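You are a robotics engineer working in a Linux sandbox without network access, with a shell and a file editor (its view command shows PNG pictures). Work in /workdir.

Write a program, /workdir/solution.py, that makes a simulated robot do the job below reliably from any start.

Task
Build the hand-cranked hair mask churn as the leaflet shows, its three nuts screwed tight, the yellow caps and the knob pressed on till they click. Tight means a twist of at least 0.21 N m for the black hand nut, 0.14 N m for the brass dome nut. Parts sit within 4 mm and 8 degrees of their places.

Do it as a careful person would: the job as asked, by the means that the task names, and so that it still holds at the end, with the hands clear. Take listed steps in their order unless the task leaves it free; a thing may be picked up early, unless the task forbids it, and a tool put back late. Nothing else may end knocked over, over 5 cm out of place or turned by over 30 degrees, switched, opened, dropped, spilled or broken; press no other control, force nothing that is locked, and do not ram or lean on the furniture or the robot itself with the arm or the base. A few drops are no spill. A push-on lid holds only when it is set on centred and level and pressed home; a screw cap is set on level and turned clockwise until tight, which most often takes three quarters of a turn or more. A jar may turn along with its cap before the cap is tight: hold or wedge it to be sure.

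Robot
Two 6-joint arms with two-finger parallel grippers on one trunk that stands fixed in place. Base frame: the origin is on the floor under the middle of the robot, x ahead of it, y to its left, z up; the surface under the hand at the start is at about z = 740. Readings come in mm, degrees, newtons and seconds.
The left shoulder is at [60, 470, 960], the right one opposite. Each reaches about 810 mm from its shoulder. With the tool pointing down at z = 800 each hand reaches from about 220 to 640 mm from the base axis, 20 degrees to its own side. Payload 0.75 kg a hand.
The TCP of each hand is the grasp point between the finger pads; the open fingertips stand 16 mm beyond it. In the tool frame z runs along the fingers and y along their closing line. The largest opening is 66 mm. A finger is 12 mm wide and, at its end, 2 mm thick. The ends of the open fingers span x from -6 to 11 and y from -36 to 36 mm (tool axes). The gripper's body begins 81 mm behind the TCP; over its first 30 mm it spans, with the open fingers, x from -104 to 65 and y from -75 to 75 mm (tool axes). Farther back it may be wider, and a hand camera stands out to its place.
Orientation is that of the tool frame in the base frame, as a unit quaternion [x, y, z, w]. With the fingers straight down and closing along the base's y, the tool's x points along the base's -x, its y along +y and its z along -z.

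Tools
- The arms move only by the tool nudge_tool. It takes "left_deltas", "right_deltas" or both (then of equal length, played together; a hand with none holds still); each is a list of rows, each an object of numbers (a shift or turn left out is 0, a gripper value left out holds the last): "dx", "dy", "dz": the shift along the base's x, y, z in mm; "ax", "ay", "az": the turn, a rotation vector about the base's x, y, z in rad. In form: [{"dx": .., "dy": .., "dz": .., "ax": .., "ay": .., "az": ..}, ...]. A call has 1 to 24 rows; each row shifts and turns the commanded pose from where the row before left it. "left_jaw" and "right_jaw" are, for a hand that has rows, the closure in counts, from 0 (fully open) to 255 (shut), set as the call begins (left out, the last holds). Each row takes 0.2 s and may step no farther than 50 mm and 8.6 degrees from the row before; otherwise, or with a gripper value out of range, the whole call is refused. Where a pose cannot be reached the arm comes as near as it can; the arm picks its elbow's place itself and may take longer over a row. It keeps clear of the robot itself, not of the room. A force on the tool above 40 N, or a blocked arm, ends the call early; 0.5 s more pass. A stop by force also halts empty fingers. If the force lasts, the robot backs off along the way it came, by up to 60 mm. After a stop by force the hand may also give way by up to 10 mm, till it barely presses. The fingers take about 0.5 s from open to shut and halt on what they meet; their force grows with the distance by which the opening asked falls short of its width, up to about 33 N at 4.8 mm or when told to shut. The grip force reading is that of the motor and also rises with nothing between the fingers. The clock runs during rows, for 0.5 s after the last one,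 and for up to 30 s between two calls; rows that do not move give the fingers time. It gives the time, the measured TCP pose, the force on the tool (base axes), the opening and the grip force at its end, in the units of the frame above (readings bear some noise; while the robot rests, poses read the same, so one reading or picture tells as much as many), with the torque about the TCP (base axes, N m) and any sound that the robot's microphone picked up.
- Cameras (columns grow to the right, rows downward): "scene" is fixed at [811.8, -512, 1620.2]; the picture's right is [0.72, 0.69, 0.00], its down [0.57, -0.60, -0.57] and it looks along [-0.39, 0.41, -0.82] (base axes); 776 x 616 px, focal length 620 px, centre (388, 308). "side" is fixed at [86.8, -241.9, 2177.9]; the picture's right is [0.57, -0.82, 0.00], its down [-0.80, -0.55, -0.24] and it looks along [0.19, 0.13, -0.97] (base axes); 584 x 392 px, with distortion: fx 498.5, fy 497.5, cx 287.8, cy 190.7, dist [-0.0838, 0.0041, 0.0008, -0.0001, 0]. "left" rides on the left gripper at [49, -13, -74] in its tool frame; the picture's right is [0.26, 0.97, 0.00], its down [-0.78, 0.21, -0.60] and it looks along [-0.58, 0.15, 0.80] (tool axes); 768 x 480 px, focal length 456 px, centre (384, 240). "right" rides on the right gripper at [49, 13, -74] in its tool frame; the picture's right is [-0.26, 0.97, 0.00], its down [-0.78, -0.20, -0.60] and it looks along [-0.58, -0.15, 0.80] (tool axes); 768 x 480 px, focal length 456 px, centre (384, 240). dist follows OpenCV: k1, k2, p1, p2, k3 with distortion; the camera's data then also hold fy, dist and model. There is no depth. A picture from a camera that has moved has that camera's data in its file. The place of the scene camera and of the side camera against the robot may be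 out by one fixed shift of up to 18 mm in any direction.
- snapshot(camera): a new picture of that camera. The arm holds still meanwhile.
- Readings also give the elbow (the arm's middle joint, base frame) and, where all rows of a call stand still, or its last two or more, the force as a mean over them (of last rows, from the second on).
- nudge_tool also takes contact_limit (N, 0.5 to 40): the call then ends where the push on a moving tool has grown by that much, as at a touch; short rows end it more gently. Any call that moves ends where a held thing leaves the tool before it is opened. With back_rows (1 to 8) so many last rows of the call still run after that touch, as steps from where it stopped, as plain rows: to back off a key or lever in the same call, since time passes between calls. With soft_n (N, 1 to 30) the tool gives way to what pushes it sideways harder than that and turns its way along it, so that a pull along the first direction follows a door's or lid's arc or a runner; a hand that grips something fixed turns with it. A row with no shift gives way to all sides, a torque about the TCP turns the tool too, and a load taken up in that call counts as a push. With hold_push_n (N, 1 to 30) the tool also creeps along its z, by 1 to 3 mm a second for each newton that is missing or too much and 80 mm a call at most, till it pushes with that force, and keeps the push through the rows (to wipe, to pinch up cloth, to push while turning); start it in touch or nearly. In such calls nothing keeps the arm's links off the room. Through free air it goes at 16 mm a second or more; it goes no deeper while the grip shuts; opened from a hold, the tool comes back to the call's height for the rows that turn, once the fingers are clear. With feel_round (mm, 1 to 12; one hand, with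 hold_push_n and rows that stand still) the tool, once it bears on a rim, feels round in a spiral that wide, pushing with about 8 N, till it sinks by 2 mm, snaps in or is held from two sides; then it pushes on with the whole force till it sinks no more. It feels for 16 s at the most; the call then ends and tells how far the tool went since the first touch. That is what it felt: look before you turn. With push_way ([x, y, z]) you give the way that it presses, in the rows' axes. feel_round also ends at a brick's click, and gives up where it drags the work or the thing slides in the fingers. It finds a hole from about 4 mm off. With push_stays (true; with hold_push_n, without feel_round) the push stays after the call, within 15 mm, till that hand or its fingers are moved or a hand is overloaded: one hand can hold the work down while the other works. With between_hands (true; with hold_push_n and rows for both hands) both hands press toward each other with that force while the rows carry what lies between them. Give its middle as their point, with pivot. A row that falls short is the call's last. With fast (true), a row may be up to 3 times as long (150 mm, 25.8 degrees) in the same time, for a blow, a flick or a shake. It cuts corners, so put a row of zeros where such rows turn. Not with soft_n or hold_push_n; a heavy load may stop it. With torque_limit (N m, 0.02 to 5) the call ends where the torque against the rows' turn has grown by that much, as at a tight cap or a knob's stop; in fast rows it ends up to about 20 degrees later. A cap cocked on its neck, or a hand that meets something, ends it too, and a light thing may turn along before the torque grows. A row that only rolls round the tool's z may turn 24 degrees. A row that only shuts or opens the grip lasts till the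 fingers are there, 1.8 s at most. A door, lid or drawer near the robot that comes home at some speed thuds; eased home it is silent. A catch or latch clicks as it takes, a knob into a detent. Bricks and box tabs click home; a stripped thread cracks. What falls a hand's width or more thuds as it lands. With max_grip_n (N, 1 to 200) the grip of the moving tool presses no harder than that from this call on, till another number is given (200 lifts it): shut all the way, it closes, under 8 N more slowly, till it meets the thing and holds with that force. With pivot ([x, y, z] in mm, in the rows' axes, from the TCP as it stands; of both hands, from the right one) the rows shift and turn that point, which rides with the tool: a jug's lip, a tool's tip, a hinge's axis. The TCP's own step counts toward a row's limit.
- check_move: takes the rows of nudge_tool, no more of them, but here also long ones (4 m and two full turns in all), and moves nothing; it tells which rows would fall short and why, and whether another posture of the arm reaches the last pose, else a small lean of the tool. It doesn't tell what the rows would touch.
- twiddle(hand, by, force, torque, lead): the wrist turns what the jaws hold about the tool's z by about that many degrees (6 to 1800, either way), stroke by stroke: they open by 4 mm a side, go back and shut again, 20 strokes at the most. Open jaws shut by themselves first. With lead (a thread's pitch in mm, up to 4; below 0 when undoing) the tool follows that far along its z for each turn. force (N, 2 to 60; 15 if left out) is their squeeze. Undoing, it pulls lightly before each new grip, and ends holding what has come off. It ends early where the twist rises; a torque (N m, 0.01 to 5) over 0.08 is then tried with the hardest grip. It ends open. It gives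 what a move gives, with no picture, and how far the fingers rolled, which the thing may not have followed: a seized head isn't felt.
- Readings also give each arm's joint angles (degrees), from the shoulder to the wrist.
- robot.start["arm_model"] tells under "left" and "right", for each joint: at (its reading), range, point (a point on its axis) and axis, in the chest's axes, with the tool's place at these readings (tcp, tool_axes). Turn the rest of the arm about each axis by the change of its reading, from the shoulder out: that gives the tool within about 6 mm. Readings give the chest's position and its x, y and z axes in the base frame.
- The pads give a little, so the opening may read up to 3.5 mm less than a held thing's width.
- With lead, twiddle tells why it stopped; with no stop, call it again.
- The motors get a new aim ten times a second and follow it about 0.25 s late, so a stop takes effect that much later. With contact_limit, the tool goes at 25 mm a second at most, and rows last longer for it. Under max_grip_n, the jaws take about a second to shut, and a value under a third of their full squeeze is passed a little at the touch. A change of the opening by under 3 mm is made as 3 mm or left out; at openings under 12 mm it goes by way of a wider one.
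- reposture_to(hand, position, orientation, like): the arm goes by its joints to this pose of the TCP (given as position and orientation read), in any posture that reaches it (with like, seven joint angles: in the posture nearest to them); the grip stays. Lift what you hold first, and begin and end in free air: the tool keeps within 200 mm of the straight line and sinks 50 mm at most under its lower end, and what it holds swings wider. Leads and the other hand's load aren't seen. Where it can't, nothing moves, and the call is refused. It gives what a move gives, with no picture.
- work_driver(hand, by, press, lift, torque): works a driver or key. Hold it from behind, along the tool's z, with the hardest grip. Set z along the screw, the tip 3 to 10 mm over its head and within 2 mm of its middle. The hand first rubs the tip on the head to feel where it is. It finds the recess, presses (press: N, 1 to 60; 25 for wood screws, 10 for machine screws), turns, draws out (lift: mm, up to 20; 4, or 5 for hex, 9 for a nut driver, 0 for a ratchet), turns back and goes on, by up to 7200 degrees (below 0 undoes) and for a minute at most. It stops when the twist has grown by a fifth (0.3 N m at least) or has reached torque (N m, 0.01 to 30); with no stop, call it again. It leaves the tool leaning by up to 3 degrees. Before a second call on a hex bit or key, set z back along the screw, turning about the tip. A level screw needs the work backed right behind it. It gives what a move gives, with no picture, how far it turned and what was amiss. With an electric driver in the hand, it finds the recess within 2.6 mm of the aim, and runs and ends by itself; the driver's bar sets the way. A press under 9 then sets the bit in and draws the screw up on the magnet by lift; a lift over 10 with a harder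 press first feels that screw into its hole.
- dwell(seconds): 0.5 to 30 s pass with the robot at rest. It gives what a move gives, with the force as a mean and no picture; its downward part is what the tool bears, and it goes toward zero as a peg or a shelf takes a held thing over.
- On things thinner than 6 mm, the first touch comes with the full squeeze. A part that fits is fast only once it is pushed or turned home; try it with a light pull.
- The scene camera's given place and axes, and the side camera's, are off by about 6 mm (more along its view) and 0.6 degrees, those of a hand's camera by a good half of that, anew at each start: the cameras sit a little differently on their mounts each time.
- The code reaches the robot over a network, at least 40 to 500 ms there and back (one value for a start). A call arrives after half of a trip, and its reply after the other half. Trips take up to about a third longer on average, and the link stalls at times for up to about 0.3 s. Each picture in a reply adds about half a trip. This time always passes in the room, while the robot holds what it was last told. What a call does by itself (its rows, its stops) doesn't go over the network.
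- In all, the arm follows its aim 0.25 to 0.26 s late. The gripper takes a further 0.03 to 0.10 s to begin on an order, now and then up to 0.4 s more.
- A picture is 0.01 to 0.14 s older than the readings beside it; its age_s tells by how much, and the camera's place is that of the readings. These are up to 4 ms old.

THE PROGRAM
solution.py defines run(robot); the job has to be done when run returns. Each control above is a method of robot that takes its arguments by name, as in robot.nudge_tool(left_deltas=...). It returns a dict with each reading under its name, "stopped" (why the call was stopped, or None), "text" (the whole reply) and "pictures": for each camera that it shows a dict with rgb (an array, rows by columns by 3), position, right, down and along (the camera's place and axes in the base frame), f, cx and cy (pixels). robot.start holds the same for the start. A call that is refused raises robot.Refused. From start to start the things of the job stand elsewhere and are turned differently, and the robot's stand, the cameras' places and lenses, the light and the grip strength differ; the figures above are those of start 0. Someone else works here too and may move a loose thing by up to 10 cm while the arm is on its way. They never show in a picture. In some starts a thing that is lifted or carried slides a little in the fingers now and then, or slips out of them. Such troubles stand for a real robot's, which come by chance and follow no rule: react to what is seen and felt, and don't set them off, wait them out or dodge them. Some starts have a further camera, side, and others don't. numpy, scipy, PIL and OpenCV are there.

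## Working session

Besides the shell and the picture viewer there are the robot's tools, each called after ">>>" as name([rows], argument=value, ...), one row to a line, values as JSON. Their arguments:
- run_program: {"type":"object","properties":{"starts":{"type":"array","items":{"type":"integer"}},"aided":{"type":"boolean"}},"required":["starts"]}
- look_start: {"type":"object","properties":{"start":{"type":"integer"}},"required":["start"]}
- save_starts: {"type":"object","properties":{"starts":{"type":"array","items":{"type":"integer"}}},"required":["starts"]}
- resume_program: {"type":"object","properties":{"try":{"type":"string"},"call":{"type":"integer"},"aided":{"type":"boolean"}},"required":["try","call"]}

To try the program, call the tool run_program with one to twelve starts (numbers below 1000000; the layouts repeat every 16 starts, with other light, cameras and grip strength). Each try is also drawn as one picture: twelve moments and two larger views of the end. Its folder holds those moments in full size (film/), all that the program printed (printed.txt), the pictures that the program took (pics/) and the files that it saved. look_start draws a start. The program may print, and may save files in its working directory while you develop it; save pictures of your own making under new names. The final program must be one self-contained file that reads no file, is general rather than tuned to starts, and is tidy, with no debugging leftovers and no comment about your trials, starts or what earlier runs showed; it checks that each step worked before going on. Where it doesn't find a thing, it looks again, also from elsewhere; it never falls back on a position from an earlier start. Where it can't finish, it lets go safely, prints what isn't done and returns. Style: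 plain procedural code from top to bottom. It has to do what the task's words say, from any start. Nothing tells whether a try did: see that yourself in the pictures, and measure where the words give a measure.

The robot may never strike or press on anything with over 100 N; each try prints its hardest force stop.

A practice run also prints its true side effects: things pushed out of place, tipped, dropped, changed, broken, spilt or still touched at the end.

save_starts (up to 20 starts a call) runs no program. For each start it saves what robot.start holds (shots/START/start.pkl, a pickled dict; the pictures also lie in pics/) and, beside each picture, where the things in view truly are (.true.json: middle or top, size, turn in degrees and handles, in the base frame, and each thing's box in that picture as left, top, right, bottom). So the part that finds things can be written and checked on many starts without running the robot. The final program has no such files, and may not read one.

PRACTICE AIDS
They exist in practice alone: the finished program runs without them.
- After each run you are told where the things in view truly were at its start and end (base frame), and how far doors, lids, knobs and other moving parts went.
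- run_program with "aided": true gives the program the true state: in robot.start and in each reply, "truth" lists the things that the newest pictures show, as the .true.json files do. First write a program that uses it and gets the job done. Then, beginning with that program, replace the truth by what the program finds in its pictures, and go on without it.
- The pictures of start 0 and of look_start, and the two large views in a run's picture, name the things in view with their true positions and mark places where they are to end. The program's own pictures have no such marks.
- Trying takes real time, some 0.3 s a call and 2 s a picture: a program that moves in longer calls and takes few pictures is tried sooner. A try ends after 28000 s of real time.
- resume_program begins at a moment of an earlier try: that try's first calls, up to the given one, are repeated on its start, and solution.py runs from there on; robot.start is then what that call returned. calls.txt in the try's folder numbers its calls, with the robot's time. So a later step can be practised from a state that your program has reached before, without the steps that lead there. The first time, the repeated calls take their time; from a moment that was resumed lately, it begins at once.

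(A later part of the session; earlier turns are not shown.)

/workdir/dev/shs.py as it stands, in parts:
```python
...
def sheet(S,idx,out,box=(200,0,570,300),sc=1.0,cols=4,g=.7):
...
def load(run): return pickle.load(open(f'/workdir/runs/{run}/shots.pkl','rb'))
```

```bash
cd /workdir; ls -la . dev runs; wc -l dev/*.py
```

```text
.:
total 36
drwxr-xr-x  7 agent agent 4096 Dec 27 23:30 .
drwxr-xr-x 22 root  root  4096 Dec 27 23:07 ..
drwxr-xr-x  3 agent agent 4096 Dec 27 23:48 dev
drwxr-xr-x  2 agent agent 4096 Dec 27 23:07 pics
drwxr-xr-x  9 agent agent 4096 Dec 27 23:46 runs
drwxr-xr-x 18 agent agent 4096 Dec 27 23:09 shots
-rw-r--r--  1 agent agent 1411 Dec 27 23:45 solution.py
drwxr-xr-x  3 agent agent 4096 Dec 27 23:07 start0

dev:
total 60
drwxr-xr-x 3 agent agent 4096 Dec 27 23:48 .
drwxr-xr-x 7 agent agent 4096 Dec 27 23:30 ..
drwxr-xr-x 2 agent agent 4096 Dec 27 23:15 __pycache__
-rw-r--r-- 1 agent agent 1581 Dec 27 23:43 cal1.py
-rw-r--r-- 1 agent agent 2356 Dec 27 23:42 cal2.py
-rw-r--r-- 1 agent agent  979 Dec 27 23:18 camu.py
-rw-r--r-- 1 agent agent 2161 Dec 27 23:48 dims.py
-rw-r--r-- 1 agent agent 1642 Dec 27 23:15 ex.py
-rw-r--r-- 1 agent agent 1675 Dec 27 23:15 kin.py
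-rw-r--r-- 1 agent agent 1189 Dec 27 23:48 models.py
-rw-r--r-- 1 agent agent  641 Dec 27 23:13 sheet.py
-rw-r--r-- 1 agent agent  647 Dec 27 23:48 shs.py
-rw-r--r-- 1 agent agent 9178 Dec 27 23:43 vis.py

runs:
total 36
drwxr-xr-x 9 agent agent 4096 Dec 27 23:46 .
drwxr-xr-x 7 agent agent 4096 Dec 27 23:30 ..
drwxr-xr-x 4 agent agent 4096 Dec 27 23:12 002_start0
drwxr-xr-x 4 agent agent 4096 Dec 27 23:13 003_start0
drwxr-xr-x 4 agent agent 4096 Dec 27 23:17 004_start0
drwxr-xr-x 4 agent agent 4096 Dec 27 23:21 005_start0
drwxr-xr-x 4 agent agent 4096 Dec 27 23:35 006_start0
drwxr-xr-x 4 agent agent 4096 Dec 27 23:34 006_start16
drwxr-xr-x 4 agent agent 4096 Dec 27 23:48 007_start16
   23 dev/cal1.py
   37 dev/cal2.py
   16 dev/camu.py
   29 dev/dims.py
   28 dev/ex.py
   29 dev/kin.py
   19 dev/models.py
   14 dev/sheet.py
   12 dev/shs.py
  147 dev/vis.py
  354 total
```

```bash
cd /workdir/dev; cat kin.py ex.py camu.py vis.py models.py
```

```text
import numpy as np, pickle
from scipy.spatial.transform import Rotation as Rot
IDX=[0,1,3,4,5,6]
SH={'left':np.array([60,470,960.]),'right':np.array([60,-470,960.])}
SG={'left':np.array([-1,1,1,-1,1,-1.]),'right':np.ones(6)}
def rotv(v): return Rot.from_rotvec(v).as_matrix()
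def Rz(a): c,s=np.cos(a),np.sin(a); return np.array([[c,-s,0],[s,c,0],[0,0,1.]])
def Ry(a): c,s=np.cos(a),np.sin(a); return np.array([[c,0,s],[0,1,0],[-s,0,c]])
def Rx(a): c,s=np.cos(a),np.sin(a); return np.array([[1,0,0],[0,c,-s],[0,s,c]])
def HT(R,p):
    T=np.eye(4); T[:3,:3]=R; T[:3,3]=p; return T
UP=np.array([59.55,0,300.]); LU=np.linalg.norm(UP); AU=np.arctan2(59.55,300); LF=300.; LH=199.8
def fk(h,q,full=False):
    R0=Rz(q[0]); R1=R0@Ry(q[1]); e=SH[h]+R1@UP; R2=R1@Ry(q[2]); w=e+R2[:,2]*LF
    R3=R2@Rz(q[3]); R4=R3@Ry(q[4]); R5=R4@Rz(q[5]); T=HT(R5,w+R5[:,2]*LH)
    if full: return T,np.array([SH[h],SH[h],e,w,w,w]),np.array([[0,0,1],R0[:,1],R0[:,1],R2[:,2],R3[:,1],R4[:,2]])
    return T
def jac(h,q):
    T,p,a=fk(h,q,True); return np.vstack([np.cross(a,T[:3,3]-p).T,a.T])
def ik(h,T):
    w=T[:3,3]-T[:3,2]*LH-SH[h]; q0=np.arctan2(w[1],w[0]); r=np.hypot(w[0],w[1]); d=np.linalg.norm(w)
    c=(d*d-LU*LU-LF*LF)/(2*LU*LF)
    if abs(c)>1: return None
    b=np.arccos(c); q1=np.arctan2(r,w[2])-np.arctan2(LF*np.sin(b),LU+LF*c)-AU; q2=b+AU
    M=(Rz(q0)@Ry(q1+q2)).T@T[:3,:3]
    return np.array([q0,q1,q2,np.arctan2(M[1,2],M[0,2]),np.arccos(np.clip(M[2,2],-1,1)),np.arctan2(M[2,1],-M[2,0])])
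def pose(r,h): return HT(Rot.from_quat(r[h+'_orientation']).as_matrix(),r[h+'_position'])
def joints(r,h): return np.radians(np.array(r[h+'_joint angles'])[IDX])*SG[h]
DOWN=np.diag([-1.,1,-1])
# experiment helper
import sys; sys.path.insert(0,'/workdir/dev')
from kin import *
import time
class X:
    def __init__(s,robot):
        s.robot=robot; s.r=dict(robot.start); s.cmd={h:pose(s.r,h) for h in SH}; s.log=[]; s.shots=[]
    def rows(s,h,T,mm=30,deg=8,n=None):
        C=s.cmd[h]; d=T[:3,3]-C[:3,3]; rv=Rot.from_matrix(T[:3,:3]@C[:3,:3].T).as_rotvec()
        n=n or int(max(1,np.ceil(np.linalg.norm(d)/mm),np.ceil(np.degrees(np.linalg.norm(rv))/deg)))
        s.cmd[h]=T.copy()
        return [dict(zip(('dx','dy','dz','ax','ay','az'),map(float,np.r_[d,rv]/n)))]*n
    def call(s,h,rows,tag='',**kw):
        while len(rows)>24:
            s.robot.nudge_tool(**{h+'_deltas':rows[:24]}); rows=rows[24:]
        r=s.robot.nudge_tool(**{h+'_deltas':rows},**kw); s.r=r
        extra=[l for l in r['text'].split('\n') if not l.startswith(('left_','right_','clock','chest','left joints allow','right joints allow'))]
        if extra or r['stopped']: print(tag,r['stopped'],extra)
        s.log.append(dict(h=h,tag=tag,cmd=s.cmd[h].copy(),r={k:v for k,v in r.items() if k not in('pictures','text','truth')}))
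        return r
    def go(s,h,T,tag='',hold=0,mm=30,**kw):
        return s.call(h,s.rows(h,T,mm)+[{'dx':0}]*hold,tag,**kw)
    def snap(s,cam,tag=''):
        r=s.robot.snapshot(camera=cam); p=r['pictures'][cam]
        s.shots.append(dict(cam=cam,tag=tag,pic=p,r={k:v for k,v in s.r.items() if k not in('pictures','text','truth')},cmd={h:s.cmd[h].copy() for h in s.cmd},truth=r.get('truth')))
        return p
    def save(s):
        pickle.dump(s.log,open('log.pkl','wb')); pickle.dump(s.shots,open('shots.pkl','wb'))
import numpy as np, cv2
def camT(p):
    T=np.eye(4); M=np.array([p['right'],p['down'],p['along']]).T; u,_,vt=np.linalg.svd(M); T[:3,:3]=u@vt; T[:3,3]=p['position']; return T
def proj(p,X,T=None):
    T=camT(p) if T is None else T
    Y=(np.asarray(X,float)-T[:3,3])@T[:3,:3]; x=Y[...,0]/Y[...,2]; y=Y[...,1]/Y[...,2]
    if 'dist' in p:
        k=p['dist']; r2=x*x+y*y; s=1+k[0]*r2+k[1]*r2*r2; x,y=x*s+2*k[2]*x*y+k[3]*(r2+2*x*x),y*s+k[2]*(r2+2*y*y)+2*k[3]*x*y
    return np.stack([p['f']*x+p['cx'],p.get('fy',p['f'])*y+p['cy']],-1)
def back(p,u,v,z,T=None):
    T=camT(p) if T is None else T
    d=T[:3,:3]@np.array([(u-p['cx'])/p['f'],(v-p['cy'])/p['f'],1]); return T[:3,3]+d*(z-T[2,3])/d[2]
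def ortho(p,z=748,x=(230,720),y=(-580,560),s=1.,T=None):
    xs=np.arange(x[1],x[0],-1/s); ys=np.arange(y[1],y[0],-1/s)
    X=np.stack(np.broadcast_arrays(xs[:,None],ys[None,:],z),-1); uv=proj(p,X,T).astype('float32')
    return cv2.remap(p['rgb'],uv[...,0],uv[...,1],cv2.INTER_CUBIC)
import numpy as np, cv2
from scipy.spatial.transform import Rotation as Rot
from kin import *
def inv(T):
    U=np.eye(4); U[:3,:3]=T[:3,:3].T; U[:3,3]=-T[:3,:3].T@T[:3,3]; return U
def app(T,P): return np.asarray(P,float)@T[:3,:3].T+T[:3,3]
def unit(v): return v/np.maximum(np.linalg.norm(v,axis=-1,keepdims=True),1e-9)
def circle(r,x=0.,y=0.,step=1.5):
    a=np.linspace(0,2*np.pi,int(np.clip(2*np.pi*r/step,20,90)),endpoint=False); n=np.c_[np.cos(a),np.sin(a)]
    return dict(p=n*r+[x,y],n=n,c=np.array([x,y]),r=r)
def polygon(corners,step=1.5):
    c=np.array(corners,float); p=[];n=[]
    for a,b in zip(c,np.roll(c,-1,0)):
        L=np.linalg.norm(b-a); k=max(1,int(round(L/step))); t=(np.arange(k)+.5)/k
        p.append(a+t[:,None]*(b-a)); n.append(np.tile([(b-a)[1]/L,-(b-a)[0]/L],(k,1)))
    return dict(p=np.vstack(p),n=np.vstack(n),corners=c)
def box(lx,ly,x=0.,y=0.,step=1.5):
    return polygon(np.array([[-1,-1],[1,-1],[1,1],[-1,1]])*[lx/2,ly/2]+[x,y],step)
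def solid(outline,z0,z1,holes=(),fillet=0.,foot=0.,tint=(0,0,0)):
    s=dict(o=outline,z0=z0,z1=z1,holes=holes,fillet=fillet,foot=foot,tint=np.array(tint,float))
    if 'r' not in outline or any('r' not in h for h in holes):
        lo=outline['p'].min(0)-3; size=outline['p'].max(0)+3-lo; k=min(6.,900/size.max()); m=np.zeros((size*k).astype(int)[::-1]+1,np.uint8)
        for o,v in [(outline,1)]+[(h,0) for h in holes]:
            cv2.fillPoly(m,[np.round((o.get('corners',o['p'])-lo)*k*16).astype(np.int32)],v,shift=4)
        s.update(mask=cv2.erode(m,np.ones((3,3),np.uint8),iterations=2),lo=lo,k=k)
    return s
def hidden(shape,P,C):
    """which rays from P to C (shape frame) pass through the shape"""
    D=C-P; D=D+(np.abs(D)<1e-9)*1e-9; out=np.zeros(len(P),bool)
    for s in shape:
        if 'o' not in s: continue
        f=s['fillet']
        ta=(s['z0']+.15+.7*(s['foot'] or 0)-P[:,2])/D[:,2]; tb=(s['z1']-.15-.7*f-P[:,2])/D[:,2]
        ta,tb=np.clip(np.minimum(ta,tb),0,1),np.clip(np.maximum(ta,tb),0,1); i=np.flatnonzero((tb>ta)&~out)
        if not len(i): continue
        A=P[i,:2]+ta[i,None]*D[i,:2]; B=P[i,:2]+tb[i,None]*D[i,:2]
        if 'mask' in s:
            Q=((A[:,None]+np.linspace(0,1,9)[:,None]*(B-A)[:,None]-s['lo'])*s['k']+.5).astype(int); h,w=s['mask'].shape
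            out[i]=s['mask'][np.clip(Q[...,1],0,h-1),np.clip(Q[...,0],0,w-1)].any(1)
        else:
            A=A-s['o']['c']; B=B-s['o']['c']; E=B-A; t=np.clip(-(A*E).sum(1)/((E*E).sum(1)+1e-9),0,1)
            hit=np.linalg.norm(A+t[:,None]*E,axis=1)<s['o']['r']-.2-.3*f
            for h in s['holes']: hit&=np.maximum(np.linalg.norm(A,axis=1),np.linalg.norm(B,axis=1))>h['r']+.2
            out[i]=hit
    return out
def edges(shape,C):
    """visible edge points of a shape seen from C (shape frame): rows of point, tangent, outward direction, tint"""
    rows=[]
    def line(a,b,out,tint):
        L=np.linalg.norm(b-a); k=int(np.clip(L/2,1,25)); rows.append(np.c_[a+((np.arange(k)+.5)/k)[:,None]*(b-a),np.tile(np.r_[(b-a)/L,out,tint],(k,1))])
    def rim(c,z,up,f,tint):
        p,n=c['p'],c['n']; vr=((C[:2]-p)*n).sum(1); vz=(C[2]-z)*up; a=np.arctan2(-vr*np.sign(vz),abs(vz)); o=np.zeros(len(p))
        r=np.c_[p-n*(f*(1-np.cos(a)))[:,None],z-up*f*(1-np.sin(a)),-n[:,1],n[:,0],o,n,o+up,(a>0)[:,None]*tint]
        rows.append(r[a>0] if f else r)
    for s in shape:
        if 'rod' in s:
            a,b,r=s['rod']; side=unit(np.cross(b-a,C-a))*r
            line(a+side,b+side,side,np.zeros(3)); line(a-side,b-side,-side,np.zeros(3)); continue
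        o=s['o']; rim(o,s['z1'],1,s['fillet'],s['tint'])
        if s['foot'] is not None: rim(o,s['z0'],-1,s['foot'],s['tint'])
        for h in s['holes']: rim(h,s['z1'],1,0,np.zeros(3)); rim(h,s['z0'],-1,0,np.zeros(3))
        lo,hi=s['z0']+(s['foot'] or 0),s['z1']-s['fillet']
        if hi-lo<2.5: continue
        if 'r' in o:
            d=C[:2]-o['c']; L=np.linalg.norm(d)
            if L>o['r']:
                for a in np.arctan2(d[1],d[0])+np.array([-1,1])*np.arccos(o['r']/L):
                    n=np.array([np.cos(a),np.sin(a)]); line(np.r_[o['c']+o['r']*n,lo],np.r_[o['c']+o['r']*n,hi],np.r_[n,0],s['tint'])
        elif len(o['corners'])<=8 and not s['fillet']:
            for u in o['corners']: line(np.r_[u,lo],np.r_[u,hi],np.r_[u,0],np.zeros(3))
    rows=np.vstack(rows)
    return rows[~hidden(shape,rows[:,:3],C)]
def project(view,W):
    Y=(W-view['T'][:3,3])@view['T'][:3,:3]
    return Y[...,:2]/np.maximum(Y[...,2:],1.)*view['f']+view['c']
def make_view(pic,T=None,free=None):
    from camu import camT
    img=cv2.GaussianBlur(np.log(pic['rgb'].astype(np.float32)+12),(0,0),0.9)
    return dict(T=camT(pic) if T is None else T,f=pic['f'],c=np.array([pic['cx']-.5,pic['cy']-.5]),rgb=pic['rgb'],log=img,
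                free=np.ones(img.shape[:2],bool) if free is None else free)
def outline(view,shape,T,others=()):
    """visible edge points: object-frame points, pixels, pixel normals, tints"""
    C=view['T'][:3,3]; E=edges(shape,app(inv(T),C)); W=app(T,E[:,:3]); uv=project(view,W); h,w=view['free'].shape
    ok=(uv[:,0]>4)&(uv[:,0]<w-5)&(uv[:,1]>4)&(uv[:,1]<h-5)&((W-C)@view['T'][:3,2]>20)
    ok[ok]=view['free'][uv[ok,1].astype(int),uv[ok,0].astype(int)]
    for sh,U in others:
        V=inv(U); ok[ok]=~hidden(sh,app(V,W[ok]),app(V,C))
    E,W,uv=E[ok],W[ok],uv[ok]
    t=unit(project(view,W+.1*E[:,3:6]@T[:3,:3].T)-uv); n=np.c_[t[:,1],-t[:,0]]
    n*=np.where(((project(view,W+.1*E[:,6:9]@T[:3,:3].T)-uv)*n).sum(1)<0,-1,1)[:,None]
    return E[:,:3],uv,n,E[:,9:]
def response(view,uv,n,tint,R):
    """edge strength along each normal, at -R..R pixels"""
    s=np.arange(-R-1,R+2.); t=np.c_[-n[:,1],n[:,0]]; prof=0
    for k in (-1.5,0,1.5):
        Q=(uv[:,None]+s[:,None]*n[:,None]+k*t[:,None]).astype(np.float32)
        prof=prof+cv2.remap(view['log'],Q[...,0],Q[...,1],cv2.INTER_LINEAR,borderMode=cv2.BORDER_REPLICATE)/3
    d=(prof[:,2:]-prof[:,:-2])/2; m=d.mean(2,keepdims=True); g=np.sqrt(m[...,0]**2+4*((d-m)**2).sum(2))
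    return np.where(tint.any(1)[:,None],np.maximum(-(d*tint[:,None]).sum(2),0),g)
def seek(view,uv,n,tint,reach):
    """offset along n to the likeliest edge, and its strength 0..1"""
    R=int(np.ceil(reach*2))+1; g=response(view,uv,n,tint,R); s=np.arange(1-R,R)
    peak=(g[:,1:-1]>=g[:,2:])&(g[:,1:-1]>g[:,:-2])
    k=np.argmax(peak*g[:,1:-1]**2/(g[:,1:-1]**2+.05**2)*np.exp(-.5*(s/reach)**2),1); i=np.arange(len(uv))
    a,b,c=g[i,k],g[i,k+1],g[i,k+2]
    return s[k]+np.clip(.5*(a-c)/np.minimum(a-2*b+c,-1e-6),-.5,.5),peak[i,k]*b**2/(b**2+.03**2)
def draw(view,items,gain=.7,scale=1):
    im=((view['rgb']/255.)**gain*255).astype(np.uint8); im=cv2.resize(im,None,fx=scale,fy=scale,interpolation=cv2.INTER_CUBIC)
    for i,(sh,T) in enumerate(items):
        P,uv,n,tint=outline(view,sh,T,items[:i]+items[i+1:])
        for u in uv: cv2.circle(im,tuple(np.round(((u+.5)*scale-.5)*8).astype(int)),6,(255,0,255),-1,cv2.LINE_AA,3)
    return im
def contrast(view):
    """edge strength maps for 8 edge normals"""
    if 'maps' not in view:
        gx=cv2.Sobel(view['log'],cv2.CV_32F,1,0,scale=1/8); gy=cv2.Sobel(view['log'],cv2.CV_32F,0,1,scale=1/8); maps=[]
        mix=np.float32([[1,1,1],[1,-1,0],[1,1,-2]])*np.float32([[1/3],[2**.5],[2/6**.5]]); gx=cv2.transform(gx,mix); gy=cv2.transform(gy,mix)
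        xx,xy,yy=(gx*gx).sum(2),(gx*gy).sum(2),(gy*gy).sum(2)
        for a in np.arange(8)*np.pi/8:
            g=np.maximum(np.cos(2*a)*(xx-yy)+2*np.sin(2*a)*xy,0); g=g/(xx+yy+.025**2)
            maps.append(cv2.GaussianBlur(g.astype(np.float32),(0,0),1.2)*view['free'])
        view['maps']=np.array(maps)
    return view['maps']
def slide(view,uv,n,reach,step=2):
    """best shift in the picture for a set of edge points, and its score"""
    maps=contrast(view); _,h,w=maps.shape; s=np.arange(-reach,reach+1,step); k=np.round(np.arctan2(n[:,1],n[:,0])*8/np.pi).astype(int)%8
    u=np.clip(np.round(uv[:,0]).astype(int)[:,None]+s,0,w-1); v=np.clip(np.round(uv[:,1]).astype(int)[:,None]+s,0,h-1)
    sc=maps[k[:,None,None],v[:,:,None],u[:,None,:]].mean(0); j,i=np.unravel_index(sc.argmax(),sc.shape)
    return np.array([s[i],s[j]],float),sc[j,i]
def twist(x,about):
    R=rotv(x[3:]); return HT(R,about+x[:3]-R@about)
def pull(view,W,n):
    """derivative of the pixel offset along n by the world point"""
    R=view['T'][:3,:3]; Y=(W-view['T'][:3,3])@R
    return (np.c_[n,-(n*Y[:,:2]).sum(1)/Y[:,2]]*view['f']/Y[:,2:])@R.T
def fit_camera(view,items,reaches=(8,6,4,3,2,1.5,1.5),prior=None):
    for reach in reaches:
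        A=[];b=[];w=[]; C=view['T'][:3,3]
        for i,(sh,T) in enumerate(items):
            P,uv,n,tint=outline(view,sh,T,items[:i]+items[i+1:])
            if not len(P): continue
            d,s=seek(view,uv,n,tint,reach); s=s*(.4+.6*tint.any(1)); W=app(T,P); a=pull(view,W,n); A.append(-np.c_[a,np.cross(W-C,a)]); b.append(d); w.append(s)
        A=np.vstack(A);b=np.hstack(b);s=np.hstack(w); x=np.zeros(6)
        for _ in range(6):
            r=b-A@x; w=s/(1+(r/(.4*reach))**2)**2; H=A.T@(A*w[:,None])+np.diag([.01]*3+[100.]*3); x=np.linalg.solve(H,A.T@(w*b))
        view['T']=twist(x,C)@view['T']
    return H,np.mean(s*(abs(r)<1)),len(r)
from vis import *
def gear(n,root,tip,wr,wp,wt,pitch,phase=0.):
    pts=[]
    for k in range(n):
        R=Rz(phase+2*np.pi*k/n)[:2,:2]
        pts+=[R@p for p in ([root,-wr],[pitch,-wp],[tip,-wt],[tip,wt],[pitch,wp],[root,wr])]
    return polygon(pts)
def pin(r,z0,z1,x=0.,y=0.,c=1.,ch=1.5):
    return [solid(circle(r,x,y),z0,z1-ch),solid(circle(r-c,x,y),z1-ch,z1,foot=None)]
GREEN=(-1.6,1.6,0); GREY=(-1.8,.4,1.4); BLACK=(-.33,-.33,-.33)
M={}
M['mat']=[solid(box(800,320,step=8),-8,0,fillet=1.5,foot=1.5,tint=GREY)]
M['base']=[solid(box(250,130,step=4),0,14,fillet=3.5,foot=3.5,tint=GREEN),solid(circle(58.7,25),14,20,[circle(55,25)])]+pin(3.95,14,120,105)+pin(3.95,14,120,-105)
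M['bridge']=[solid(box(240,50,step=3),0,8,[circle(4.35,105),circle(4.35,-105),circle(9.5,5),circle(9.5,45)],tint=GREEN)]+pin(4,8,71,-45)
M['pot']=[solid(circle(54),0,70,[circle(51)],fillet=1.5,foot=2)]
M['sleeve']=[solid(circle(10),0,82,[circle(4.6)],tint=BLACK)]
M['gear']=[solid(gear(10,15,23.5,2.4,2.4,1.,20),0,12,[box(9,9)])]
M['big']=[solid(gear(15,25,33.5,2.4,2.4,1.,30),0,12),solid(circle(12),12,34),solid(box(15,15),34,44,[circle(4.5)])]
def at(x,y,z,yaw=0): return HT(Rz(np.radians(yaw)),[x,y,z])
```

View /workdir/start0/pics/000_scene.png

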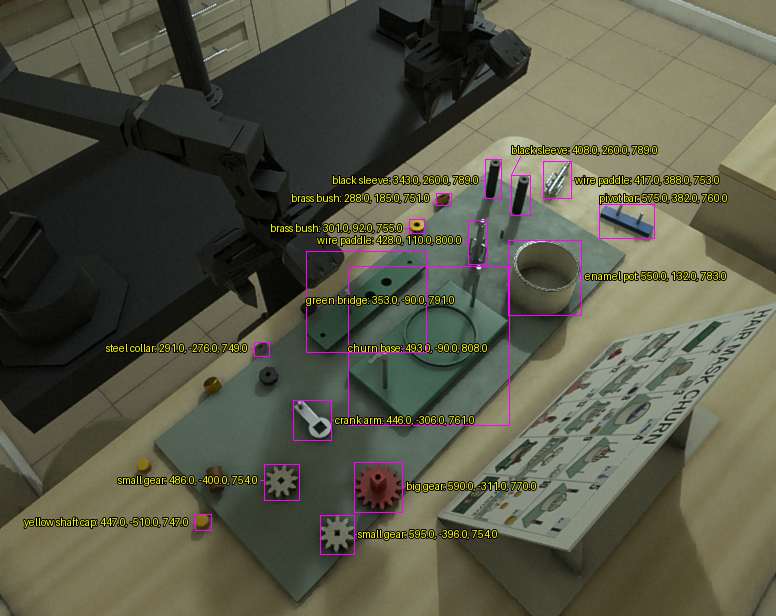

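```bash
cd /workdir; cat solution.py; ls runs/005_start0 runs/005_start0/pics | head -80; cat shots/0/pics/000_scene.true.json | head -60; cat dev/cal1.py dev/cal2.py dev/dims.py dev/shs.py
```

```text
import sys; sys.path.insert(0,'/workdir/dev')
from ex import *
def run(robot):
    x=X(robot)
    def jgo(h,T,**kw):
        q0=ik(h,x.cmd[h]); q=ik(h,T); n=int(np.ceil(np.abs(np.degrees(q-q0)*[2,2,2,1,1,1]).max()/7))+1; rows=[]
        for k in range(1,n+1): rows+=x.rows(h,fk(h,q0+(q-q0)*k/n),mm=45)
        x.call(h,rows+[{'dx':0}],**kw)
    x.go('left',HT(DOWN,[350,330,1020]))
    tg={'right':[('base',480,-235,795,70),('bridge',350,-215,795,85),('crank',440,-325,795,75),('big',570,-345,795,55),('nut',342,-325,790,80),('knob',400,-490,790,60),('cap',430,-525,780,30),('dome',289,-400,790,80),('gear',465,-420,790,40)],
        'left':[('bush',285,105,790,-50),('bush2',288,210,785,-85),('paddle',385,130,830,-30),('paddletop',400,125,870,-30),('bar',540,400,785,-30),('lying',400,420,790,-60)]}
    for h in ('right','left'):
        for n,a,b,c,yaw in tg[h]:
            R=Rz(np.radians(yaw))@Ry(-np.radians(42))@DOWN
            U=x.cmd[h].copy(); U[2,3]=930; x.go(h,U); jgo(h,HT(R,[a,b,930]))
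            x.go(h,HT(R,[a,b,c]),hold=1); x.snap(h,n)
        U=x.cmd[h].copy(); U[2,3]=1000; x.go(h,U)
        jgo(h,HT(DOWN,[330,SH[h][1]*.8,1020]))
    # right gripper seen by the left camera
    jgo('left',HT(Rz(-1.5)@Ry(-np.radians(55))@DOWN,[330,40,1000]))
    for yaw in (0,90,180):
        jgo('right',HT(Rz(np.radians(yaw))@DOWN,[330,-130,970]),right_jaw=160); x.snap('left',f'g{yaw}')
    x.save()
runs/005_start0:
calls.txt
film
film.png
log.pkl
pics
printed.txt
shots.pkl
solution.py

runs/005_start0/pics:
000_left.json
000_left.png
000_right.json
000_right.png
000_scene.json
000_scene.png
000_side.json
000_side.png
005_right.json
005_right.png
008_right.json
008_right.png
012_right.json
012_right.png
015_right.json
015_right.png
019_right.json
019_right.png
022_right.json
022_right.png
026_right.json
026_right.png
029_right.json
029_right.png
033_right.json
033_right.png
036_right.json
036_right.png
040_right.json
040_right.png
043_right.json
043_right.png
047_right.json
047_right.png
050_right.json
050_right.png
054_right.json
054_right.png
057_right.json
057_right.png
061_right.json
061_right.png
063_right.json
063_right.png
067_right.json
067_right.png
070_right.json
070_right.png
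073_right.json
073_right.png
076_right.json
076_right.png
080_right.json
080_right.png
082_right.json
082_right.png
089_left.json
089_left.png
091_left.json
091_left.png
095_left.json
095_left.png
097_left.json
097_left.png
101_left.json
101_left.png
103_left.json
103_left.png
107_left.json
{"time_s": 0.0, "things": [{"name": "churn base", "centre": [493.0, -90.0, 808.0], "size": [250.0, 130.0, 120.0], "yaw": -90.0, "tilt": 0, "foot_top_z": [748.0, 868.0], "box": [348, 266, 509, 425]}, {"name": "enamel pot", "centre": [550.0, 132.0, 783.0], "size": [108.0, 108.0, 70.0], "yaw": -90.0, "tilt": 0, "foot_top_z": [748.0, 818.0], "box": [508, 240, 581, 315]}, {"name": "pivot bar", "centre": [575.0, 382.0, 760.0], "size": [99.0, 24.0, 40.0], "yaw": -171.0, "tilt": 0, "foot_top_z": [740.0, 780.0], "box": [599, 204, 654, 238]}, {"name": "wire paddle", "centre": [428.0, 110.0, 800.0], "size": [37.0, 37.0, 103.0], "yaw": -90.0, "tilt": 0, "foot_top_z": [748.0, 851.0], "box": [468, 220, 487, 264]}, {"name": "black sleeve", "centre": [408.0, 260.0, 789.0], "size": [20.0, 19.0, 82.0], "yaw": -90.0, "tilt": 0, "foot_top_z": [748.0, 830.0], "box": [511, 175, 530, 215]}, {"name": "brass bush", "centre": [301.0, 92.0, 755.0], "size": [28.0, 27.0, 15.0], "yaw": -146.0, "tilt": 0, "foot_top_z": [748.0, 763.0], "box": [409, 219, 424, 233]}, {"name": "small gear", "centre": [595.0, -396.0, 754.0], "size": [47.0, 45.0, 12.0], "yaw": 134.0, "tilt": 0, "foot_top_z": [748.0, 760.0], "box": [320, 515, 354, 554]}, {"name": "wire paddle", "centre": [417.0, 388.0, 753.0], "size": [37.0, 37.0, 103.0], "yaw": -169.0, "tilt": 89, "foot_top_z": [726.0, 780.0], "box": [543, 161, 571, 198]}, {"name": "black sleeve", "centre": [343.0, 260.0, 789.0], "size": [20.0, 19.0, 82.0], "yaw": -90.0, "tilt": 0, "foot_top_z":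 [748.0, 830.0], "box": [485, 159, 501, 198]}, {"name": "brass bush", "centre": [288.0, 185.0, 751.0], "size": [28.0, 27.0, 15.0], "yaw": -28.0, "tilt": 33, "foot_top_z": [735.0, 766.0], "box": [436, 193, 451, 205]}, {"name": "small gear", "centre": [486.0, -400.0, 754.0], "size": [47.0, 45.0, 12.0], "yaw": -90.0, "tilt": 0, "foot_top_z": [748.0, 760.0], "box": [264, 464, 299, 500]}, {"name": "green bridge", "centre": [353.0, -90.0, 791.0], "size": [240.0, 50.0, 71.0], "yaw": -90.0, "tilt": 0, "foot_top_z": [756.0, 827.0], "box": [306, 251, 426, 352]}, {"name": "steel collar", "centre": [291.0, -276.0, 749.0], "size": [24.0, 23.0, 8.0], "yaw": 91.0, "tilt": 28, "foot_top_z": [740.0, 758.0], "box": [254, 342, 269, 356]}, {"name": "big gear", "centre": [590.0, -311.0, 770.0], "size": [66.0, 67.0, 44.0], "yaw": 84.0, "tilt": 0, "foot_top_z": [748.0, 792.0], "box": [354, 462, 402, 512]}, {"name": "crank arm", "centre": [446.0, -306.0, 761.0], "size": [70.0, 31.0, 26.0], "yaw": 177.0, "tilt": 0, "foot_top_z": [748.0, 774.0], "box": [293, 400, 331, 440]}, {"name": "yellow shaft cap", "centre": [447.0, -510.0, 747.0], "size": [18.0, 18.0, 14.0], "yaw": -101.0, "tilt": 0, "foot_top_z": [740.0, 754.0], "box": [195, 514, 211, 530]}]}import sys; sys.path.insert(0,'/workdir/dev')
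from models import *
from PIL import Image
import time
run=sys.argv[1]
S=[s for s in pickle.load(open(f'/workdir/runs/{run}/shots.pkl','rb')) if s['tag']=='survey']
W=[(M['mat'],at(453,-100,748,90)),(M['base'],at(493,-90,748,90)),(M['bridge'],at(353,-90,756,90)),(M['pot'],at(550,132,748)),(M['sleeve'],at(343,260,748)),(M['sleeve'],at(408,260,748))]
out=[]
for h in ('right','left'):
    ss=[s for s in S if s['cam']==h]
    mx=np.percentile(np.array([s['pic']['rgb'][...,1] for s in ss]),70,axis=0); med=np.median(mx[:80]); free=cv2.erode((cv2.GaussianBlur(mx,(0,0),2)>.6*med).astype('uint8'),np.ones((9,9)))>0
    for s in ss:
        t=time.time(); v=make_view(s['pic'],free=free); T0=v['T'].copy(); best=None
        for roll in np.radians([-3,-1.5,0,1.5,3]):
            v['T']=T0@HT(Rz(roll),[0,0,0]); o=[outline(v,sh,T) for sh,T in W]; uv=np.vstack([a[1] for a in o]); n=np.vstack([a[2] for a in o])
            d,sc=slide(v,uv[::2],n[::2],44)
            if best is None or sc>best[0]: best=(sc,v['T']@HT(rotv([d[1]/v['f'],-d[0]/v['f'],0]),[0,0,0]))
        v['T']=best[1]; H,q,N=fit_camera(v,W,(12,12,8,8,6,6,4,3,2,1.5,1.5))
        out.append(dict(h=h,T0=T0,T=v['T'],H=H,q=q,N=N,r=s['r'],cmd=s['cmd'],pic=s['pic'],free=free))
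    print(h,np.round([o['q'] for o in out if o['h']==h],2),time.time()-t)
pickle.dump(out,open(f'/tmp/cal_{run}.pkl','wb'))
ims=[draw(make_view(out[i]['pic'],out[i]['T'],out[i]['free']),W) for i in (0,2,38,40)]
Image.fromarray(np.vstack([np.hstack(ims[:2]),np.hstack(ims[2:])])).save('/tmp/a.png')
import sys; sys.path.insert(0,'/workdir/dev')
from models import *
np.set_printoptions(precision=2,suppress=True,linewidth=170,formatter={'float':lambda v:'%6.2f'%v})
def gravity(h,q):
    T,p,a=fk(h,q,True); z=T[:3,2]
    ms=[(.8,(p[1]+p[2])/2,2),(.75,(p[2]+p[3])/2,3),(.9,p[3]+z*90,6)]
    return np.array([sum(m*9.81e-3*np.cross(a[j],c-p[j])@[0,0,-1] for m,c,k in ms if j<k) for j in range(6)])
def data(run,h):
    out=[]
    for c in pickle.load(open(f'/tmp/cal_{run}.pkl','rb')):
        if c['h']!=h: continue
        T0,T=c['T0'],c['T']; P=pose(c['r'],h); q=ik(h,P)
        e=np.r_[T[:3,3]-T0[:3,3],Rot.from_matrix(T[:3,:3]@T0[:3,:3].T).as_rotvec()]
        _,p,a=fk(h,q,True); J=np.vstack([np.cross(a,T0[:3,3]-p).T,a.T])
        out.append(dict(e=e,q=q,J=J,P=P,T0=T0,H=c['H'],g=gravity(h,q),c=c))
    return out
if __name__=='__main__':
  for run in ('006_start0','006_start16'):
    for h in ('right','left'):
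        D=data(run,h)
        qs=np.array([d['q'] for d in D]); dq=np.sign(np.diff(qs,axis=0,prepend=qs[:1]))
        for mode in ('off','off+grav','off+grav+dir','off+grav+dir+gain','off+grav+dir+gain+base'):
            A=[];b=[];Bs=[]
            for i,d in enumerate(D):
                R=d['P'][:3,:3]; B=[d['J'],np.kron(np.eye(2),R)]; sd=[.03]*6+[3]*3+[.006]*3
                if 'grav' in mode: B+=[(d['J']*d['g'])[:,1:5]]; sd+=[.02]*4
                if 'dir' in mode: B+=[d['J']*dq[i]]; sd+=[.01]*6
                if 'gain' in mode: B+=[d['J']*(d['q']-qs.mean(0))]; sd+=[.02]*6
                if 'base' in mode:
                    r=d['T0'][:3,3]-SH[h]; B+=[np.block([[np.eye(3),np.cross(np.eye(3),r).T],[np.zeros((3,3)),np.eye(3)]])]; sd+=[3]*3+[.01]*3
                B=np.hstack(B); Bs.append(B); Wt=np.diag([1/.7]*3+[1/.003]*3); A.append(Wt@B); b.append(Wt@d['e'])
            A=np.vstack(A); b=np.hstack(b); sd=np.array(sd); w=np.ones(len(b))
            for _ in range(5):
                x=np.linalg.solve(A.T@(A*w[:,None])+np.diag(sd**-2),A.T@(w*b)); w=1/(1+((b-A@x)/3)**2)
            res=np.array([d['e']-B@x for d,B in zip(D,Bs)])*[1,1,1,57.3,57.3,57.3]
            print(run,h,mode,'mad',1.48*np.median(abs(res),0))
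            if mode in('off+grav+dir+gain',): print('    off',np.degrees(x[:6]),'cam',x[6:9],np.degrees(x[9:12]),'grav',np.degrees(x[12:16]),'\n    dir',np.degrees(x[16:22]),'gain%',x[22:28]*100)
import sys; sys.path.insert(0,'/workdir/dev')
from models import *
def score(views,shape,poses,others=None):
    tot=0;N=0
    for k,(v,T) in enumerate(zip(views,poses)):
        P,uv,n,tint=outline(v,shape,T,others or ())
        if len(P)<5: continue
        d,s=seek(v,uv,n,tint,1.5); tot+=(s*np.exp(-.5*(d/.8)**2)).sum(); N+=len(P)
    return tot/N
def scan(views,build,par,poses,keys=None,span=1.5,step=.25,others=None):
    for k in keys or par:
        xs=par[k]+np.arange(-span,span+1e-6,step); sc=np.array([score(views,build({**par,k:x}),poses,others) for x in xs])
        i=sc.argmax(); x=xs[i]
        if 0<i<len(xs)-1: x+=step*.5*(sc[i-1]-sc[i+1])/(sc[i-1]-2*sc[i]+sc[i+1])
        par[k]=round(float(x),2)
    return sc[i]
if __name__=='__main__':
    C=pickle.load(open('/tmp/cal_006_start16.pkl','rb'))[::3]+pickle.load(open('/tmp/cal_006_start0.pkl','rb'))[1::3]
    V=[make_view(c['pic'],c['T'],c['free']) for c in C]
    B=dict(
     base=(lambda p:[solid(box(250,130,step=4),0,p['t'],fillet=p['f'],foot=p['g'],tint=GREEN),solid(circle(p['ro'],p['u']),p['t'],p['rh'],[circle(p['ri'],p['u'])])]+pin(p['r'],p['t'],120,p['s'])+pin(p['r'],p['t'],120,-p['s']),dict(t=14,f=3.5,g=3.5,ro=58.7,ri=55,rh=20,u=25,r=4,s=105),at(493,-90,748,90)),
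     bridge=(lambda p:[solid(box(240,50,step=3),0,p['t'],[circle(p['a'],p['s']),circle(p['a'],-p['s']),circle(p['b'],p['u1']),circle(p['b'],p['u2'])],tint=GREEN)]+pin(p['r'],p['t'],p['h'],p['ax']),dict(t=8,a=4.35,s=105,b=9.5,u1=5,u2=45,r=4,ax=-45,h=71),at(353,-90,756,90)),
     mat=(lambda p:[solid(box(p['L'],p['W'],p['y'],p['x'],step=8),-8,0,fillet=p['f'],foot=p['f'],tint=GREY)],dict(L=800,W=320,x=0,y=0,f=1.6),at(453,-100,748,90)),
     pot=(lambda p:[solid(circle(p['r']),0,p['h'],[circle(p['ri'])],fillet=1.5,foot=2)],dict(r=54,ri=51,h=70),at(550,132,748)))
    for it in range(3):
        for n,(b,p,T) in B.items():
            sc=scan(V,b,p,[T]*len(V),span=1.5,step=.5 if it<2 else .3); print(n,p,round(sc,3),flush=True)
        W=[(b(p),T) for b,p,T in B.values()]+[(M['sleeve'],at(343,260,748)),(M['sleeve'],at(408,260,748))]
        print(np.mean([fit_camera(v,W,(3,2,1.5,1.5))[1] for v in V]))
import sys, pickle, numpy as np
from PIL import Image, ImageDraw
def sheet(S,idx,out,box=(200,0,570,300),sc=1.0,cols=4,g=.7):
    w=int((box[2]-box[0])*sc); h=int((box[3]-box[1])*sc); idx=list(idx)
    W=Image.new('RGB',(w*cols,h*((len(idx)+cols-1)//cols)))
    for k,i in enumerate(idx):
        a=(S[i]['pic']['rgb']/255.)**g
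        im=Image.fromarray((a*255).astype('uint8')).crop(box).resize((w,h),Image.LANCZOS).rotate(180)
        ImageDraw.Draw(im).text((3,3),f"{i} {S[i]['tag']}",fill=(255,255,0))
        W.paste(im,((k%cols)*w,(k//cols)*h))
    W.save(out)
def load(run): return pickle.load(open(f'/workdir/runs/{run}/shots.pkl','rb'))
```

```bash
cd /workdir; export OMP_NUM_THREADS=1; python3 -c "
import sys; sys.path.insert(0,'dev')
from shs import *
S=load('007_start16')
print([(i,s['tag']) for i,s in enumerate(S)])
sheet(S,range(15),'/tmp/a.png',box=(230,20,530,290),sc=1.0,cols=5)
S=load('005_start0')
print([(i,s['tag']) for i,s in enumerate(S)])
"; ls runs/00[234]*/pics; ls runs/004_start0
```

```text
[(0, 'base'), (1, 'bridge'), (2, 'crank'), (3, 'big'), (4, 'nut'), (5, 'knob'), (6, 'cap'), (7, 'dome'), (8, 'gear'), (9, 'bush'), (10, 'bush2'), (11, 'paddle'), (12, 'paddletop'), (13, 'bar'), (14, 'lying'), (15, 'g0'), (16, 'g90'), (17, 'g180')]
[(0, 'nut'), (1, 'nut'), (2, 'nut2'), (3, 'nut2'), (4, 'collar'), (5, 'collar'), (6, 'dome'), (7, 'dome'), (8, 'cap2'), (9, 'cap2'), (10, 'cap'), (11, 'cap'), (12, 'knob'), (13, 'knob'), (14, 'gear'), (15, 'gear'), (16, 'big'), (17, 'big'), (18, 'crank'), (19, 'crank'), (20, 'stud'), (21, 'stud'), (22, 'bridge'), (23, 'bridge'), (24, 'bush'), (25, 'bush'), (26, 'bush2'), (27, 'bush2'), (28, 'sleeve'), (29, 'sleeve'), (30, 'paddle'), (31, 'paddle'), (32, 'lying'), (33, 'lying'), (34, 'bar'), (35, 'bar'), (36, 'pot'), (37, 'pot')]
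runs/002_start0/pics:
000_left.json
000_left.png
000_right.json
000_right.png
000_scene.json
000_scene.png
000_side.json
000_side.png
004_right.json
004_right.png
006_right.json
006_right.png
008_right.json
008_right.png
011_right.json
011_right.png
013_right.json
013_right.png
015_right.json
015_right.png

runs/003_start0/pics:
000_left.json
000_left.png
000_right.json
000_right.png
000_scene.json
000_scene.png
000_side.json
000_side.png
003_left.json
003_left.png
006_left.json
006_left.png
008_left.json
008_left.png
011_left.json
011_left.png
013_left.json
013_left.png
016_left.json
016_left.png

runs/004_start0/pics:
000_left.json
000_left.png
000_right.json
000_right.png
000_scene.json
000_scene.png
000_side.json
000_side.png
114_right.json
114_right.png
116_right.json
116_right.png
118_right.json
118_right.png
calls.txt
film
film.png
log.pkl
pics
printed.txt
shots.pkl
solution.py
```

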